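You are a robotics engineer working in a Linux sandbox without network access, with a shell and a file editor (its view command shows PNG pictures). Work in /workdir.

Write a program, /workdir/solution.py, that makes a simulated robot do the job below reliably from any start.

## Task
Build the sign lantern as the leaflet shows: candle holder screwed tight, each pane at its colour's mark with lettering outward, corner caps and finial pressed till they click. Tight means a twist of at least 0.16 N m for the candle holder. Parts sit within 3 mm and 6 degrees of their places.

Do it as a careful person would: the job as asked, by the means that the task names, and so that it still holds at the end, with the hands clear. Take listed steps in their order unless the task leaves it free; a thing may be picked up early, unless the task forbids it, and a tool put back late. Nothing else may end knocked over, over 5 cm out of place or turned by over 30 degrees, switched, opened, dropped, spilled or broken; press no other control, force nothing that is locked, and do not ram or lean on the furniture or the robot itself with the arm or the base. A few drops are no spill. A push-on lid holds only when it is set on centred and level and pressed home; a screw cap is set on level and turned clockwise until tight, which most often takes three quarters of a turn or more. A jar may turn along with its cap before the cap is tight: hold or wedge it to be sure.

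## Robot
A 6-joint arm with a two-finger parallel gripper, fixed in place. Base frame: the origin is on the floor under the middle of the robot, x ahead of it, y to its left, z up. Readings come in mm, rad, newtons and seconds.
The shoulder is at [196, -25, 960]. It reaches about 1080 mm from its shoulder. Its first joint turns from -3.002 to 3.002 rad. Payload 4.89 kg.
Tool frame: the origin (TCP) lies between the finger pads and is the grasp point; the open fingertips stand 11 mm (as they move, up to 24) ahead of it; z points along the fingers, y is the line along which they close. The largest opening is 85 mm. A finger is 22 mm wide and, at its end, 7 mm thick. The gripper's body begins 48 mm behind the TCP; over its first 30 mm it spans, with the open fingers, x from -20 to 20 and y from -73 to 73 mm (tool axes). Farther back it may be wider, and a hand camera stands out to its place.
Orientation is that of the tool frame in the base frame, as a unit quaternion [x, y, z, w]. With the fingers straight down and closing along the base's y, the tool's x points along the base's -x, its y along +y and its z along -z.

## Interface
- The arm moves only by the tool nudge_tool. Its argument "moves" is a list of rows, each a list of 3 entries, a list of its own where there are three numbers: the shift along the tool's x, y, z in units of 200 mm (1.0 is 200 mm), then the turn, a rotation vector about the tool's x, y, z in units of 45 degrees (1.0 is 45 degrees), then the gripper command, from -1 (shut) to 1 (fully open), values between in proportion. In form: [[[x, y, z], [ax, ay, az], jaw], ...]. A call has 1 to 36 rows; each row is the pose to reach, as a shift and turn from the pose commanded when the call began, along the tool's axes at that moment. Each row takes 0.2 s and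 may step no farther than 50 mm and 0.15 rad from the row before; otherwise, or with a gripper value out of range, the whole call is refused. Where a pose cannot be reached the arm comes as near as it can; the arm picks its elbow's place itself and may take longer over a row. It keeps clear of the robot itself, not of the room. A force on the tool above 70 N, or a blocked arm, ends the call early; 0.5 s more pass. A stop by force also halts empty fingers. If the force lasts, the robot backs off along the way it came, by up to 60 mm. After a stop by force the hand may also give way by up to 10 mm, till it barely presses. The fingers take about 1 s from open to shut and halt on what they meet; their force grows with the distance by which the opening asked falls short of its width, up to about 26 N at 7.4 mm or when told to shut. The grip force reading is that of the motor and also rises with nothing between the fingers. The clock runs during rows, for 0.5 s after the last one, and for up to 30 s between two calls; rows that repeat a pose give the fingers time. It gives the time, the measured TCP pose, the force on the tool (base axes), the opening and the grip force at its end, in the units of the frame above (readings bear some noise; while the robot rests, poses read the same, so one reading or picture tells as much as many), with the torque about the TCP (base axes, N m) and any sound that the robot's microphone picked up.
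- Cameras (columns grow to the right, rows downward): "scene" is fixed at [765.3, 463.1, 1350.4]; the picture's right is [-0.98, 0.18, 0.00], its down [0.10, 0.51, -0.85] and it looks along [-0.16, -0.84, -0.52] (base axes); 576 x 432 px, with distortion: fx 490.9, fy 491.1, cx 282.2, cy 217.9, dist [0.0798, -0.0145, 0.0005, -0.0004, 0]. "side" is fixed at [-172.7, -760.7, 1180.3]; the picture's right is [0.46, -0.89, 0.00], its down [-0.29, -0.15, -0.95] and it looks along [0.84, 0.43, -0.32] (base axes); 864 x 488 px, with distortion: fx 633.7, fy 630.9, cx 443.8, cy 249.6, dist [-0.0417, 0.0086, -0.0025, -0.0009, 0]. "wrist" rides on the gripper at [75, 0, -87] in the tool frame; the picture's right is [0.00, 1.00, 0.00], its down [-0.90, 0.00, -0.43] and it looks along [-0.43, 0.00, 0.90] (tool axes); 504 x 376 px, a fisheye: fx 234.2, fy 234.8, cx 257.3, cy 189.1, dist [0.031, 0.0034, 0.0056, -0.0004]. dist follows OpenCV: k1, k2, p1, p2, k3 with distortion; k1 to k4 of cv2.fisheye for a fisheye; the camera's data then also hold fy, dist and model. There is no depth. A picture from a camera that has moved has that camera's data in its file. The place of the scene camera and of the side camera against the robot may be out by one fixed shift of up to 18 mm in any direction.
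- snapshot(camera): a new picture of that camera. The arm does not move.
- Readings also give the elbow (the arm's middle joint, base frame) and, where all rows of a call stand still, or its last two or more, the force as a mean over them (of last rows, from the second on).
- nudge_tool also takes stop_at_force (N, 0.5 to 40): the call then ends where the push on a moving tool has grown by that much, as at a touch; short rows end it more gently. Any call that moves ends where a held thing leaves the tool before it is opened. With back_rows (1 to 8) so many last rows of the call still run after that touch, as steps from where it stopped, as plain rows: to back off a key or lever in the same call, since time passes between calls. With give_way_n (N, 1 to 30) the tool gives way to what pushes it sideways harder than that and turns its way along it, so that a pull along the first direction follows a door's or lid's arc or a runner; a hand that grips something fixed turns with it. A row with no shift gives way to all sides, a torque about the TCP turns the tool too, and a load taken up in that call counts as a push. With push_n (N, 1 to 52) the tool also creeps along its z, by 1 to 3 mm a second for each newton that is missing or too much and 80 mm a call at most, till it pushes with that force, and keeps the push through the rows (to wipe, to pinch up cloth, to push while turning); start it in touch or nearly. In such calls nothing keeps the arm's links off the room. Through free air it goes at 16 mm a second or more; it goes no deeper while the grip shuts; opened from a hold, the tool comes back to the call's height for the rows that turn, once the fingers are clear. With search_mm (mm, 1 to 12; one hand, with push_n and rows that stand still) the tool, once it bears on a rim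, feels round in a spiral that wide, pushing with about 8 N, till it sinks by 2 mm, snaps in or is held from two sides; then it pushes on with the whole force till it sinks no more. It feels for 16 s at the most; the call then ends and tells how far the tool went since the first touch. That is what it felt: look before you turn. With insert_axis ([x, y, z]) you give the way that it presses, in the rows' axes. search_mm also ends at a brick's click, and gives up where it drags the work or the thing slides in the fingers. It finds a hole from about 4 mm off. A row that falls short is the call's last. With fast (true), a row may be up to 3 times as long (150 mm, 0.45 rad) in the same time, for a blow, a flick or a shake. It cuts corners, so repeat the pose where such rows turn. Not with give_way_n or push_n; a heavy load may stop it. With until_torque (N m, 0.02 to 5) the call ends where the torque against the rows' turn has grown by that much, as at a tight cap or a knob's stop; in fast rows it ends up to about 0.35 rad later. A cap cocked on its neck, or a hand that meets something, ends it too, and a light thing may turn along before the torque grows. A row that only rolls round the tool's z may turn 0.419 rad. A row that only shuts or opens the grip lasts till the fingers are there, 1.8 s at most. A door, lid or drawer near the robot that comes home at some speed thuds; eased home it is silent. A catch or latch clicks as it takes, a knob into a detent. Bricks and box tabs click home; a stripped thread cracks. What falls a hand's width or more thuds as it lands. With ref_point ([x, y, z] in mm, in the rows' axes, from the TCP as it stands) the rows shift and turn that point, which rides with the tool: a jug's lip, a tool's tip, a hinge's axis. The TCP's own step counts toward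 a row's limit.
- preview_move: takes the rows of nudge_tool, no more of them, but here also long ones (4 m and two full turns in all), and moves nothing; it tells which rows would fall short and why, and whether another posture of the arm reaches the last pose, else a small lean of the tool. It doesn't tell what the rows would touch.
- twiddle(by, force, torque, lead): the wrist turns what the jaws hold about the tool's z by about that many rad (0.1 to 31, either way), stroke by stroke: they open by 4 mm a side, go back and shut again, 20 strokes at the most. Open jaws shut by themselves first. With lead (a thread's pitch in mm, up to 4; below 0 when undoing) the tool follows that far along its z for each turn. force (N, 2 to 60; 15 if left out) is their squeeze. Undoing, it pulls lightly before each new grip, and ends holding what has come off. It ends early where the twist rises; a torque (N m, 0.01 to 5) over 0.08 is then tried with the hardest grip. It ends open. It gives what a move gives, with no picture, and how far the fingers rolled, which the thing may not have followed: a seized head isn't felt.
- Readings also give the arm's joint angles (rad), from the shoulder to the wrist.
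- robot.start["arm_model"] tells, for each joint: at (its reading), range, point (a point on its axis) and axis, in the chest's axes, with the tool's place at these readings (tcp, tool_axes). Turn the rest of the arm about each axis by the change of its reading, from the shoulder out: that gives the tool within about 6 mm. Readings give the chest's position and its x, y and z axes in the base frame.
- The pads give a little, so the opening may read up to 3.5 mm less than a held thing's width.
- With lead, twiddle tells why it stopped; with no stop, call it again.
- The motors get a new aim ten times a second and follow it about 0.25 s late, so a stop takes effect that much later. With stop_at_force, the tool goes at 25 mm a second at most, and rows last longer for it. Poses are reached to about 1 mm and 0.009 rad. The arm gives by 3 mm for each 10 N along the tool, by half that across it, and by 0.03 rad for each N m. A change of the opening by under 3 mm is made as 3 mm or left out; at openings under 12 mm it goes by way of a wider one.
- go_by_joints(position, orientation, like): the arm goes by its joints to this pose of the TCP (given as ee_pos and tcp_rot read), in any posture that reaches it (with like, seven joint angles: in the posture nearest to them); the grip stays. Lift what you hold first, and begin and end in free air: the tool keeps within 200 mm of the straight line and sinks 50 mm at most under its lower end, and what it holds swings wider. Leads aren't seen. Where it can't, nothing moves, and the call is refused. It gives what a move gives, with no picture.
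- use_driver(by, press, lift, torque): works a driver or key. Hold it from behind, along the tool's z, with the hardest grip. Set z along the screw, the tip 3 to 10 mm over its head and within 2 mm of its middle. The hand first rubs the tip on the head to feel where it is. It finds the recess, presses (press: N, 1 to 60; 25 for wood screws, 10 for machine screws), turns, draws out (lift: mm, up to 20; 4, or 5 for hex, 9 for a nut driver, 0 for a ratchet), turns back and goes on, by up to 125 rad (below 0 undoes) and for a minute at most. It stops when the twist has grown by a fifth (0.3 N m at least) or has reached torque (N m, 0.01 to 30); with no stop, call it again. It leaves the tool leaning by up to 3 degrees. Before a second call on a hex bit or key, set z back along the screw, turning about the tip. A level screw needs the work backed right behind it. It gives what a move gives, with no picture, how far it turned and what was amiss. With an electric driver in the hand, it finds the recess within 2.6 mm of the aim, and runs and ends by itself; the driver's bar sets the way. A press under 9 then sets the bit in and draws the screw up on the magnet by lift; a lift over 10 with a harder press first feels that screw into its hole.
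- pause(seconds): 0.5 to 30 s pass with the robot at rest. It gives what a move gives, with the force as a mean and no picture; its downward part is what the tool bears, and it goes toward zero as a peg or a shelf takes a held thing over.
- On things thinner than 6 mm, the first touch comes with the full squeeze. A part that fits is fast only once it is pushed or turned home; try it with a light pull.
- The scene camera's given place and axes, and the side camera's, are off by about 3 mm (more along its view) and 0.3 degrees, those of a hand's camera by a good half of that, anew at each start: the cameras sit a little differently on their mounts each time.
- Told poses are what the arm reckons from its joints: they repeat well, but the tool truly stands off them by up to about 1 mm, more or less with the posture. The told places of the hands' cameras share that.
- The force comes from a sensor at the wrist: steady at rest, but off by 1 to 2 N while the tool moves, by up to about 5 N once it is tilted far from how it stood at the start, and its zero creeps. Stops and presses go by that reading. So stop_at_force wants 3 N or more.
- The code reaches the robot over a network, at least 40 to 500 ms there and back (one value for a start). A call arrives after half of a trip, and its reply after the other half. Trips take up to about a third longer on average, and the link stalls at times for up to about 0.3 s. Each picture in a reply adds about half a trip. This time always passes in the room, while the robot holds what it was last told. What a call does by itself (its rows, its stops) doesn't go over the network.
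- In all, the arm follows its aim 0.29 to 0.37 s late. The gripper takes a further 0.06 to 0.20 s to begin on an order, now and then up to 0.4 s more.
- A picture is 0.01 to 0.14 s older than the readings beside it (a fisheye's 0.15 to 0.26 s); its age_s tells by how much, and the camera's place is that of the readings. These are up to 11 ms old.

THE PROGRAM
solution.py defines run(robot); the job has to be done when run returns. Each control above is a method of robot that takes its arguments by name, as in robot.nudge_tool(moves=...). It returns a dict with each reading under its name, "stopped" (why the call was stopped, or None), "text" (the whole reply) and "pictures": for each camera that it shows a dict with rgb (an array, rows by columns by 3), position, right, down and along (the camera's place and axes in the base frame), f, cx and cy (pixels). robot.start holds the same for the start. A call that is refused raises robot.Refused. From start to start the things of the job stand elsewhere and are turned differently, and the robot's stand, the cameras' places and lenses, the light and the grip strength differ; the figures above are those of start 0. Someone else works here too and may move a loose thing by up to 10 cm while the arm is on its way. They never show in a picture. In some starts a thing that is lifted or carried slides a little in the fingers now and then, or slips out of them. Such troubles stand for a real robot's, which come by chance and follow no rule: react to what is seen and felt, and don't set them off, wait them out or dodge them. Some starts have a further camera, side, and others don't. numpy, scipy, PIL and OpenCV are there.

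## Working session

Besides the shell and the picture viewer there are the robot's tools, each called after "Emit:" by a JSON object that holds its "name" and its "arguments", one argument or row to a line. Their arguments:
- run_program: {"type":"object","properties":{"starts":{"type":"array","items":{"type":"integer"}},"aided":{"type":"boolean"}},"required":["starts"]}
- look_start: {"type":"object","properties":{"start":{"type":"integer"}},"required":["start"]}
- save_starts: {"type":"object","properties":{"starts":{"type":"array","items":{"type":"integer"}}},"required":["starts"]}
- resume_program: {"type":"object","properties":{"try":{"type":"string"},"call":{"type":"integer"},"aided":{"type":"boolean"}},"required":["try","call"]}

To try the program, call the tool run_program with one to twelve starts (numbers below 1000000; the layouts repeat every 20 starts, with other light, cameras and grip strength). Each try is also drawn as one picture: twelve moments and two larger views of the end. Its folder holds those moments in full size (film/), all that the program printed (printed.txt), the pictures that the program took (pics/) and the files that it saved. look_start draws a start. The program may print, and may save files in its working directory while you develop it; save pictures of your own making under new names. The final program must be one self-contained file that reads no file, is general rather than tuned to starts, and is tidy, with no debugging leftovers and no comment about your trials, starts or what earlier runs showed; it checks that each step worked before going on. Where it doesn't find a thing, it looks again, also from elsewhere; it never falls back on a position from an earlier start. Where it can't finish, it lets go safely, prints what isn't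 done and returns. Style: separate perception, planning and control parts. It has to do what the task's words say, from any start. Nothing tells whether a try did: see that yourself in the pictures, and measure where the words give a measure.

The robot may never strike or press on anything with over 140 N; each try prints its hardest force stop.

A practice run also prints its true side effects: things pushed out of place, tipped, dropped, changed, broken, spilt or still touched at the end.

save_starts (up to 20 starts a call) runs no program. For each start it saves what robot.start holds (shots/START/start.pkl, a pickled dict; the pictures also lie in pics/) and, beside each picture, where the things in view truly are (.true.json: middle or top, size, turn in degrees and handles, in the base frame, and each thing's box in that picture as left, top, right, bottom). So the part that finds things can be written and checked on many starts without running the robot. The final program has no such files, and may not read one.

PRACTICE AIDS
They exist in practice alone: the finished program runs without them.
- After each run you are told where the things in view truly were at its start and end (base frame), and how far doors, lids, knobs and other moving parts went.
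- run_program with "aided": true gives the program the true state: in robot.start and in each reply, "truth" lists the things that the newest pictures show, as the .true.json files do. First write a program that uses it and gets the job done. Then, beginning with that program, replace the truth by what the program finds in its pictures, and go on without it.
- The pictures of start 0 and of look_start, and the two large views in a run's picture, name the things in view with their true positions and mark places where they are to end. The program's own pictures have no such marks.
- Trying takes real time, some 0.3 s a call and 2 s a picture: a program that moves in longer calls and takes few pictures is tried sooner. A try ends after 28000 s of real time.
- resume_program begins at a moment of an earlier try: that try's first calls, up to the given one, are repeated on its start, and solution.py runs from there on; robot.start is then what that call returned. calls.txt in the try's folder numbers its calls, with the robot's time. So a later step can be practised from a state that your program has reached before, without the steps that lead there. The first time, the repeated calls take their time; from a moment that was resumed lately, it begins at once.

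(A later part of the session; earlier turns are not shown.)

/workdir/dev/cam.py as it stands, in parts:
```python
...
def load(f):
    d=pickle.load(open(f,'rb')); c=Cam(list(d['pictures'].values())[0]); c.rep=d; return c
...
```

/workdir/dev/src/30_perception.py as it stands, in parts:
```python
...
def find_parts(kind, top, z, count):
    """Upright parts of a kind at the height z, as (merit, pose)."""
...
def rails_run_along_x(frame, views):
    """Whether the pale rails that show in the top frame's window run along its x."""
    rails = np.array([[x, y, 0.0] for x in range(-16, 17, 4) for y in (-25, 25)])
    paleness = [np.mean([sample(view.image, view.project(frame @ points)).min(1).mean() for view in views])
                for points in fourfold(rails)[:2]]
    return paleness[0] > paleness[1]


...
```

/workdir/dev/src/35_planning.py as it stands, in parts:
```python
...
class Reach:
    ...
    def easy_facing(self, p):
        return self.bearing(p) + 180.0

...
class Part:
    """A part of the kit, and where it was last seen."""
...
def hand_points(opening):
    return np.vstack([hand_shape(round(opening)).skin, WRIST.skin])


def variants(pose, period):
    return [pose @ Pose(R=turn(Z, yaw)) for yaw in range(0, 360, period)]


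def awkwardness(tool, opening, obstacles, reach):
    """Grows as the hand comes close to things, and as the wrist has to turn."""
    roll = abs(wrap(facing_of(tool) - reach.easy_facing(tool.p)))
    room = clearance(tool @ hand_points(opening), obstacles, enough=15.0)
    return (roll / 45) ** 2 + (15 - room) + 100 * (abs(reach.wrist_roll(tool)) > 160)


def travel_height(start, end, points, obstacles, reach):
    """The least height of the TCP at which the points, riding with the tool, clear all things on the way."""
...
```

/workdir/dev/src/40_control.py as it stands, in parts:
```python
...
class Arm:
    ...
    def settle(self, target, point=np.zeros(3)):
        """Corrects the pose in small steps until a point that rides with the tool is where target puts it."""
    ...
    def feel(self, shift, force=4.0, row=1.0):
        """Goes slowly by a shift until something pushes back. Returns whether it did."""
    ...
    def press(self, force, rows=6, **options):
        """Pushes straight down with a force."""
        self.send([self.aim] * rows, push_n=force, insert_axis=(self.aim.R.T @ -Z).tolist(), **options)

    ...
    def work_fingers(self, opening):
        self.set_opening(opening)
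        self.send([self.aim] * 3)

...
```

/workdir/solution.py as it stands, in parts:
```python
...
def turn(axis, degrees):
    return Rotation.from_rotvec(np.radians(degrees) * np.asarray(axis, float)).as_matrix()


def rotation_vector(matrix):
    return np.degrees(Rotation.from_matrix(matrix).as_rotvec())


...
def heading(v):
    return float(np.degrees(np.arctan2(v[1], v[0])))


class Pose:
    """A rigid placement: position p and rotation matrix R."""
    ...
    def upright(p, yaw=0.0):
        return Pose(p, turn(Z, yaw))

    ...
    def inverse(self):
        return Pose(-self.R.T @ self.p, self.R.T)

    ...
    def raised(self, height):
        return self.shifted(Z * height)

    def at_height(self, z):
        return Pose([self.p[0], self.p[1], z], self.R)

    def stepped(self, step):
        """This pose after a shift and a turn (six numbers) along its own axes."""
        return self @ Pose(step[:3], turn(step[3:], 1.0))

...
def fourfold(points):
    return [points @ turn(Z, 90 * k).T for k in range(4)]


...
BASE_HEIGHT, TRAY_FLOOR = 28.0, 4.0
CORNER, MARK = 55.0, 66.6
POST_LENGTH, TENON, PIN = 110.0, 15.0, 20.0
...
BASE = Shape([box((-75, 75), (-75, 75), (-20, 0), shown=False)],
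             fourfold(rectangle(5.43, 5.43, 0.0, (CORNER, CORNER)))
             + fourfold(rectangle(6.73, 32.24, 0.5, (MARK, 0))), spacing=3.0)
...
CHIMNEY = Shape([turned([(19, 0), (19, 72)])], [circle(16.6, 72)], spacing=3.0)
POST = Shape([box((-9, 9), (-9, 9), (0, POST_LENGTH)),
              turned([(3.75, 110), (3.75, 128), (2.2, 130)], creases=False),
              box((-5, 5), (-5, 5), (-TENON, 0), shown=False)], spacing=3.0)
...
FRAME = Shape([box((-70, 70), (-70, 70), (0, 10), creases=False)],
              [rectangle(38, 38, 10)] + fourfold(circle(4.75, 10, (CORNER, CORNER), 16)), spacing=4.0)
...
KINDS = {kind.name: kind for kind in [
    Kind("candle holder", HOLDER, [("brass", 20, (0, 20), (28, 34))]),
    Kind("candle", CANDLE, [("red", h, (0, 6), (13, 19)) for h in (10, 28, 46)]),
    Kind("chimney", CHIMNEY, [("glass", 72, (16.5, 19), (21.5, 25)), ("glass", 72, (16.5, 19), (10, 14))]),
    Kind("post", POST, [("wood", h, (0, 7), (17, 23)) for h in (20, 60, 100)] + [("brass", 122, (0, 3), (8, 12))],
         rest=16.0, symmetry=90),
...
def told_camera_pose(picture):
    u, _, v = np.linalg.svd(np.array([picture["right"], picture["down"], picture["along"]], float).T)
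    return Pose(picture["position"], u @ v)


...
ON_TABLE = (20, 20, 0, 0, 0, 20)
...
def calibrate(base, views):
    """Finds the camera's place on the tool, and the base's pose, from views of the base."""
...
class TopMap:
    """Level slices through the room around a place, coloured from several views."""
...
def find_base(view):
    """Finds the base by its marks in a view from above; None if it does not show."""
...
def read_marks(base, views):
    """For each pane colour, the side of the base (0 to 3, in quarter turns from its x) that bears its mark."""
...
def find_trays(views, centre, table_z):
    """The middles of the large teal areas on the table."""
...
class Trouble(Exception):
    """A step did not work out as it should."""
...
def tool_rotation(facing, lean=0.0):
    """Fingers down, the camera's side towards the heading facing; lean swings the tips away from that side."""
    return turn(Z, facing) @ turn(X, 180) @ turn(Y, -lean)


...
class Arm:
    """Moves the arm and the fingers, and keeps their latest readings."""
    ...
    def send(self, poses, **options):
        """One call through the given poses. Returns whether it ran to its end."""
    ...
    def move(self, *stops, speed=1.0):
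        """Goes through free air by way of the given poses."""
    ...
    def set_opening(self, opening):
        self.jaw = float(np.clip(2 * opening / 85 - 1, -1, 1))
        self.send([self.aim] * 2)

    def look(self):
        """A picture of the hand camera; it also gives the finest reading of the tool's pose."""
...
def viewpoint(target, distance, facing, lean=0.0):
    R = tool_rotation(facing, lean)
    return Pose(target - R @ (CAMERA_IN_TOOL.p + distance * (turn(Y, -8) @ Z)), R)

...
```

```bash
cd /workdir && df -h . | tail -1 && cat > dev/src/50_job.py <<'E'


# ======================================================================================
# The job
# ======================================================================================

COUNTS = {"post": 4, "corner cap": 4}


class Builder:
    """Builds the lantern step by step, and keeps what is known of the kit."""

    def __init__(self, robot):
        self.arm = Arm(robot)
        self.reach = self.arm.reach
        self.scene_camera = told_camera_pose(robot.start["pictures"]["scene"])
        self.base, self.marks, self.parts = None, None, []
        self.held, self.hold = None, None       # the part in the fingers, and its pose in the tool frame

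    # ---- What is where ----

    @property
    def floor(self):
        return self.base.p[2] - BASE_HEIGHT + TRAY_FLOOR

    def things(self, but=None, opaque=False):
        """(shape, pose) of the parts that stand about."""
        return [(part.shape, self.base @ part.seat if part.seat else part.pose) for part in self.parts
                if part not in (but, self.held) and not (opaque and part.shape is CHIMNEY)]

    def obstacles(self, but=None):
        return self.things(but) + [(BASE, self.base)]

    def loose(self, name):
        return [part for part in self.parts if part.kind.name == name and not part.seat]

    def survey(self):
        arm, eye = self.arm, self.scene_camera
        bearing = self.reach.bearing(eye.p + eye.R[:, 2] * (800 - eye.p[2]) / eye.R[2, 2])
        above = Pose(self.reach.axis + 600 * turn(Z, bearing)[:, 0] + 1090 * Z, tool_rotation(bearing + 180))
        arm.move(arm.aim.at_height(1090), above)
        base = find_base(arm.look())
        if base is None:
            raise Trouble("the base was not found")
        facing, views = self.reach.easy_facing(base.p), []
        for swing, lean, distance in (-80, 0, 190), (0, -22, 215), (0, 25, 200), (80, 0, 190), (0, 0, 170):
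            arm.move(viewpoint(base.p, distance, facing + swing, lean))
            views.append(arm.look())
        arm.mount, fit = calibrate(base, views)
        self.base, self.marks = fit.pose, read_marks(fit.pose, views)
        arm.move(arm.aim.at_height(1000), viewpoint(self.base.p, 430, facing))
        tops = []
        for tray in find_trays([arm.look()], self.base.p, self.floor):
            views = []
            for swing, lean in (-55, 22), (0, 3), (55, 22):
                arm.move(viewpoint(tray, 340, self.reach.easy_facing(tray) + swing, lean))
                views.append(arm.look())
            tops.append(TopMap(views, tray, 250, cell=2.0))
        for kind in KINDS.values():
            count = COUNTS.get(kind.name, 1)
            found = [(merit, pose, top) for top in tops
                     for merit, pose in find_parts(kind, top, self.floor + kind.rest, count)]
            for _, pose, top in sorted(found, key=lambda item: -item[0])[:count]:
                if kind.shape is FRAME and rails_run_along_x(pose, top.views):
                    pose = pose @ Pose(R=turn(Z, 90))
                self.parts.append(Part(kind, pose))
        posts = self.loose("post")
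        row = heading(np.linalg.svd([post.pose.p - posts[0].pose.p for post in posts])[2][0])
        for post in posts:
            post.pose = Pose.upright(post.pose.p, row)

    # ---- Moving parts ----

    def travel(self, goal, rise=0.0):
        """Goes to a pose by a way above all things, leaving along the fingers by rise first."""
        arm = self.arm
        points = hand_points(arm.opening)
        if self.held:
            points = np.vstack([points, self.hold @ self.held.shape.skin])
        start = arm.aim.raised(rise)
        z = travel_height(start, goal, points, self.obstacles(), self.reach)
        arm.move(start.at_height(z), goal.at_height(z), goal)

    def best_way(self, part, poses, opening):
        obstacles = self.obstacles(but=part)
        return min(poses, key=lambda pose: awkwardness(part.grip.tool(pose), opening, obstacles, self.reach))

    def sight(self, part, views, span):
        """Measures a standing part anew."""
        fit = refit(part.kind, part.pose, views, span, others=self.things(but=part, opaque=True))
        part.pose = fit.pose
        return fit

    def take(self, part, period=None):
        arm, grip = self.arm, part.grip
        part.pose = self.best_way(part, variants(part.pose, period or part.period), grip.opening)
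        arm.set_opening(grip.opening)
        self.travel(grip.tool(part.pose).stepped([0, 0, -75, 0, 0, 0]))
        views = [arm.look()]
        self.sight(part, views, 4.0)
        tool = grip.tool(part.pose)
        arm.move(tool.stepped([0, 0, -75, 0, 0, 0]), tool.stepped([0, 0, -50, 0, 0, 0]))
        if arm.feel(tool.p - arm.aim.p, force=8.0, row=5.0):
            raise Trouble("the fingers met something")
        views.append(arm.look())
        self.sight(part, views, 1.5)
        arm.settle(grip.tool(part.pose))
        arm.work_fingers(0)
        if abs(arm.opening - grip.width) > 3:
            raise Trouble("the fingers did not close on the part")
        view = arm.look()
        hold = view.tool.inverse() @ part.pose
        hold.p[1] += (grip.tool(part.pose).inverse() @ part.pose).p[1] - hold.p[1]
        part.pose = view.tool @ hold
        self.sight(part, [view], 0.8)
        self.held, self.hold = part, view.tool.inverse() @ part.pose

    def tool_for(self, pose):
        """The tool's pose, as nearly level as it was meant to be, that puts the held part at a pose."""
        return pose @ self.hold.inverse()

    def measure(self):
        """Looks at the held part and at the base."""
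        view = self.arm.look()
        fit = fit_held(self.held.shape, view.tool @ self.hold, view)
        self.hold = view.tool.inverse() @ fit.pose
        others = self.things(opaque=True) + [(self.held.shape, fit.pose)]
        self.base = fit_shape(BASE, self.base, [view], ON_TABLE, others).pose

    def height_over(self, seat):
        return (self.arm.tool @ self.hold).p[2] - (self.base @ seat).p[2]

    def bring(self, seat, entry, rise):
        """Carries the held part to just above the height at which it enters its seat."""
        self.travel(self.tool_for((self.base @ seat).raised(entry + 25)), rise)
        self.measure()
        self.arm.move(self.tool_for((self.base @ seat).raised(entry + 5)))
        self.measure()
        self.arm.settle(self.tool_for((self.base @ seat).raised(entry + 5)), self.hold.p)

    def insert(self, seat, entry, rise=10.0):
        arm = self.arm
        self.bring(seat, entry, rise)
        arm.feel(-Z * (self.height_over(seat) + 6))
        if self.height_over(seat) > 2.5:
            arm.press(12, search_mm=3)

    def let_go(self, seat):
        arm, part = self.arm, self.held
        arm.work_fingers(part.grip.width + 14)
        part.seat, self.held = seat, None
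        arm.move(arm.aim.stepped([0, 0, -55, 0, 0, 0]))

    def choose_seat(self, part, seat, period=None):
        world = self.best_way(part, variants(self.base @ seat, period or part.period), part.grip.opening)
        return self.base.inverse() @ world

    # ---- The steps of the leaflet ----

    def fit_holder(self):
        arm = self.arm
        part = self.loose("candle holder")[0]
        self.take(part)
        seat = Pose.upright([0, 0, 1.5], self.reach.easy_facing(self.base.p) + 100 - self.base.yaw)
        self.bring(seat, 12, 10)
        arm.feel(-Z * (self.height_over(seat) + 2))
        arm.look()
        for stroke in range(4):
            for k in range(5):
                start = arm.aim
                ended = not arm.send([start.stepped([0, 0, 0, 0, 0, 4 * j]) for j in range(1, 11)], push_n=12, until_torque=0.25)
                if ended:
                    break
            if ended:
                break
            arm.work_fingers(60)
            arm.move(arm.aim @ Pose(R=turn(Z, -200)))
            arm.work_fingers(0)
        arm.look()
        self.let_go(seat)

    def fit_simple(self, name, seat, entry, rise=10.0):
        part = self.loose(name)[0]
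        self.take(part)
        seat = self.choose_seat(part, seat)
        self.insert(seat, entry, rise)
        self.arm.look()
        self.let_go(seat)

    def fit_post(self):
        taken = [part.seat.p for part in self.parts if part.shape is POST and part.seat]
        corners = [c for c in fourfold(np.array([CORNER, CORNER, 0])) if all(np.linalg.norm(c - p) > 20 for p in taken)]
        corner = max(corners, key=lambda c: np.linalg.norm(self.base @ c - self.reach.axis))
        self.fit_simple("post", Pose(corner), TENON, rise=25)

    def steps(self):
        yield "survey", self.survey
        yield "candle holder", self.fit_holder
        yield "candle", lambda: self.fit_simple("candle", Pose([0, 0, 15]), 13)
        yield "chimney", lambda: self.fit_simple("chimney", Pose([0, 0, 15]), 53)
        for k in range(4):
            yield "post", self.fit_post
E
cat > dev/hook.py <<'E'


# ---------------- dev hook ----------------
import pickle, sys, time, traceback, base64
np.set_printoptions(suppress=True, precision=1, linewidth=200)
_LOG = []; _VIEWS = []; _N = [0]; _STATES = []
def log(*a): _LOG.append(' '.join(str(x) for x in a))
def _ps(p): return f'{p.p} yaw {p.yaw:.1f} tilt {p.tilt:.1f}'
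def _pk(p): return None if p is None else (p.p, p.R)
def _name(shape): return next((k for k, v in globals().items() if v is shape and k.isupper()), '?')
class _Proxy:
    def __init__(s, r): s.r = r; s.start = r.start; s.Refused = r.Refused
    def __getattr__(s, k):
        f = getattr(s.r, k)
        def g(**kw):
            _N[0] += 1
            try: rep = f(**kw)
            except Exception as e:
                log(f'#{_N[0]} {k} REFUSED {e}'); raise
            if k != 'snapshot':
                o = {a: (np.round(b, 2).tolist() if isinstance(b, list) else b) for a, b in kw.items() if a != 'moves'}
                m = kw.get('moves'); who = [fr.name for fr in traceback.extract_stack()[-5:-2]]
                extra = ' | '.join(l for l in rep['text'].split('\n') if l and l.split(':')[0] not in ('clock', 'ee_pos', 'tcp_rot', 'contact_force', 'ft_torque', 'grip_width', 'grip_force', 'joint angles', 'elbow', 'chest position', 'chest axes'))
                log(f"#{_N[0]} {'.'.join(who[-2:])} n={len(m) if m else ''} {o or ''} t={rep.get('clock')} p={rep.get('ee_pos')} F={rep.get('contact_force')} T={rep.get('ft_torque')} w={rep.get('grip_width')}/{rep.get('grip_force')} {extra[:330]}")
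            return rep
        return g
_look = Arm.look
def _l(self):
    v = _look(self); who = '.'.join(fr.name for fr in traceback.extract_stack()[-4:-1])
    v.meta = dict(n=_N[0], who=who, tool=_pk(v.tool), mount=_pk(v.mount), opening=self.opening, lens=v.lens.__dict__, fits=[])
    _VIEWS.append(v.meta); log(f'#{_N[0]} LOOK {len(_VIEWS)-1} {who} {v.tool.p}'); return v
Arm.look = _l
_fit = fit_shape
def fit_shape(shape, guess, views, *a, **k):
    f = _fit(shape, guess, views, *a, **k); f.shape, f.guess, f.views = shape, guess, views
    if sys._getframe(1).f_code.co_name not in ('<listcomp>', 'fit_held', 'refit', 'find_base'): _note(f, guess)
    return f
def _note(f, guess):
    if hasattr(f.views[-1], 'meta'): f.views[-1].meta['fits'].append((_name(f.shape), _pk(f.pose), f.support))
    log(f'    fit {_name(f.shape)} {_ps(f.pose)} sup {f.support:.2f}/{f.count} d={np.round(f.pose.p-guess.p,2).tolist()} r={rotation_vector(f.pose.R@guess.R.T)}')
_refit, _fit_held = refit, fit_held
def refit(kind, guess, *a, **k):
    f = _refit(kind, guess, *a, **k)
    if sys._getframe(1).f_code.co_name != 'find_parts': _note(f, guess)
    return f
def fit_held(shape, guess, *a, **k):
    f = _fit_held(shape, guess, *a, **k); _note(f, guess); return f
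def _state(b, k):
    a = b.arm
    return dict(k=k, n=_N[0], base=_pk(b.base), marks=b.marks, mount=_pk(a.mount), offs=a.camera_offsets, aim=_pk(a.aim), jaw=a.jaw, axis=a.reach.axis, eye=_pk(b.scene_camera),
                parts=[(p.kind.name, _pk(p.pose), _pk(p.seat), {x: y for x, y in p.__dict__.items() if isinstance(y, (bool, int, float))}) for p in b.parts])
def run(robot):
    r = _Proxy(robot); first = 0
    if RESUME:
        st = pickle.loads(base64.b64decode(RESUME)); r.start = dict(r.start)
        r.start.setdefault('arm_model', {'point': [st['axis'] - np.array(r.start['chest position'])]})
        r.start['pictures'] = {'scene': dict(position=st['eye'][0], right=st['eye'][1][:, 0], down=st['eye'][1][:, 1], along=st['eye'][1][:, 2])}
    b = Builder(r)
    if RESUME:
        a = b.arm; b.base = Pose(*st['base']); b.marks = st['marks']; a.mount = Pose(*st['mount']); a.camera_offsets = st['offs']; a.aim = Pose(*st['aim']); a.jaw = st['jaw']
        for n, p, s, more in st['parts']:
            b.parts.append(Part(KINDS[n], Pose(*p))); b.parts[-1].seat = s and Pose(*s); b.parts[-1].__dict__.update(more)
        first = st['k']; _N[0] = st['n']
    try:
        for k, (name, step) in enumerate(b.steps()):
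            if k < first: continue
            if k >= STOP: break
            log(f'==== {k} {name}'); t = time.time(); step()
            _STATES.append(_state(b, k + 1)); print(k, name, 'done', _N[0], f'{time.time()-t:.0f}s')
            if k == 0:
                log('mount', b.arm.mount.p, 'base', _ps(b.base))
                for p in b.parts: log('  ', p.kind.name, _ps(p.pose))
    except Exception:
        log(traceback.format_exc()); print(traceback.format_exc()[-600:])
    finally:
        open('log.txt', 'w').write('\n'.join(_LOG) + '\n'); pickle.dump(dict(views=_VIEWS, states=_STATES), open('dev.pkl', 'wb'))
E
cat > dev/build.py <<'E'
"""usage: build.py [stop=N] [resume=runs/xxx:step] [final]"""
import sys,glob,pickle,base64
a=dict(x.split('=') if '=' in x else (x,1) for x in sys.argv[1:])
src=''.join(open(f).read() for f in sorted(glob.glob('/workdir/dev/src/*.py')))
if 'final' not in a:
    res=None
    if 'resume' in a:
        d,k=a['resume'].split(':'); st=[s for s in pickle.load(open(d+'/dev.pkl','rb'))['states'] if s['k']==int(k)][0]
        res=base64.b64encode(pickle.dumps(st)).decode(); print('resume',d,'at call',st['n'])
    src+=f"\nSTOP={a.get('stop',99)}\nRESUME={res!r}\n"+open('/workdir/dev/hook.py').read()
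    if 'extra' in a: src+=open(a['extra']).read()
open('/workdir/solution.py','w').write(src); compile(src,'s','exec')
E
python dev/build.py
```

```text
/dev/vda        252G  1.7G   80G   3% /
```

Emit:
{"name": "run_program", "arguments": {
  "starts": [21]
}}

```text
start 21: the program ran to its end; ended at 308 s after 145 calls; force stops 0; side effects: sign post on the floor; picture: runs/009_start21/film.png
truly, at the start (base frame, mm): sign lantern base middle [542.0, -452.0, 751.0], turned -138.0 degrees; sign candle middle [383.0, -544.0, 759.0], turned -134.0 degrees; glass chimney middle [490.0, -646.0, 770.0], turned -134.0 degrees; lantern post middle [850.0, -269.0, 807.0], turned -137.0 degrees; lantern post middle [805.0, -311.0, 807.0], turned -137.0 degrees; lantern post middle [759.0, -353.0, 807.0], turned -137.0 degrees; lantern post middle [714.0, -395.0, 807.0], turned -137.0 degrees; green lantern pane middle [341.0, -702.0, 788.0], turned -134.0 degrees; orange lantern pane middle [403.0, -761.0, 788.0], turned -134.0 degrees; blue lantern pane middle [310.0, -672.0, 788.0], turned -134.0 degrees; yellow lantern pane middle [372.0, -732.0, 788.0], turned -134.0 degrees; lantern top frame middle [705.0, -183.0, 747.0], turned -137.0 degrees; lantern roof middle [251.0, -616.0, 765.0], turned -134.0 degrees; candle holder middle [432.0, -590.0, 747.0], turned -134.0 degrees; corner cap middle [571.0, -229.0, 743.0], turned -137.0 degrees; corner cap middle [606.0, -267.0, 743.0], turned -137.0 degrees
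truly, at the end (base frame, mm): sign lantern base middle [542.0, -452.0, 751.0], turned -138.0 degrees; sign candle middle [542.0, -452.0, 801.0], turned -120.0 degrees; glass chimney middle [541.0, -452.0, 812.0], turned -122.0 degrees; lantern post middle [335.0, 32.0, 9.0], turned 113.0 degrees; lantern post middle [805.0, -311.0, 807.0], turned -137.0 degrees; lantern post middle [759.0, -353.0, 807.0], turned -137.0 degrees; lantern post middle [714.0, -395.0, 807.0], turned -137.0 degrees; green lantern pane middle [341.0, -702.0, 788.0], turned -134.0 degrees; orange lantern pane middle [403.0, -761.0, 788.0], turned -134.0 degrees; blue lantern pane middle [310.0, -672.0, 788.0], turned -134.0 degrees; yellow lantern pane middle [372.0, -732.0, 788.0], turned -134.0 degrees; lantern top frame middle [705.0, -183.0, 747.0], turned -137.0 degrees; lantern roof middle [251.0, -616.0, 765.0], turned -134.0 degrees; candle holder middle [542.0, -452.0, 775.0], turned 86.0 degrees; corner cap middle [571.0, -229.0, 743.0], turned -137.0 degrees; corner cap middle [606.0, -267.0, 743.0], turned -137.0 degrees
0 survey done 26 59s
1 candle holder done 72 126s
2 candle done 90 32s
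3 chimney done 108 48s
4 post done 129 46s
Traceback (most recent call last):
  File "solution.py", line 1160, in run
    log(f'==== {k} {name}'); t = time.time(); step()
                                              ~~~~^^
  File "solution.py", line 1081, in fit_post
    self.fit_simple("post", Pose(corner), TENON, rise=25)
    ~~~~~~~~~~~~~~~^^^^^^^^^^^^^^^^^^^^^^^^^^^^^^^^^^^^^^
  File "solution.py", line 1071, in fit_simple
    self.take(part)
    ~~~~~~~~~^^^^^^
  File "solution.py", line 997, in take
    raise Trouble("the fingers did not close on the part")
<run_path>.Trouble: the fingers did not close on the part
```

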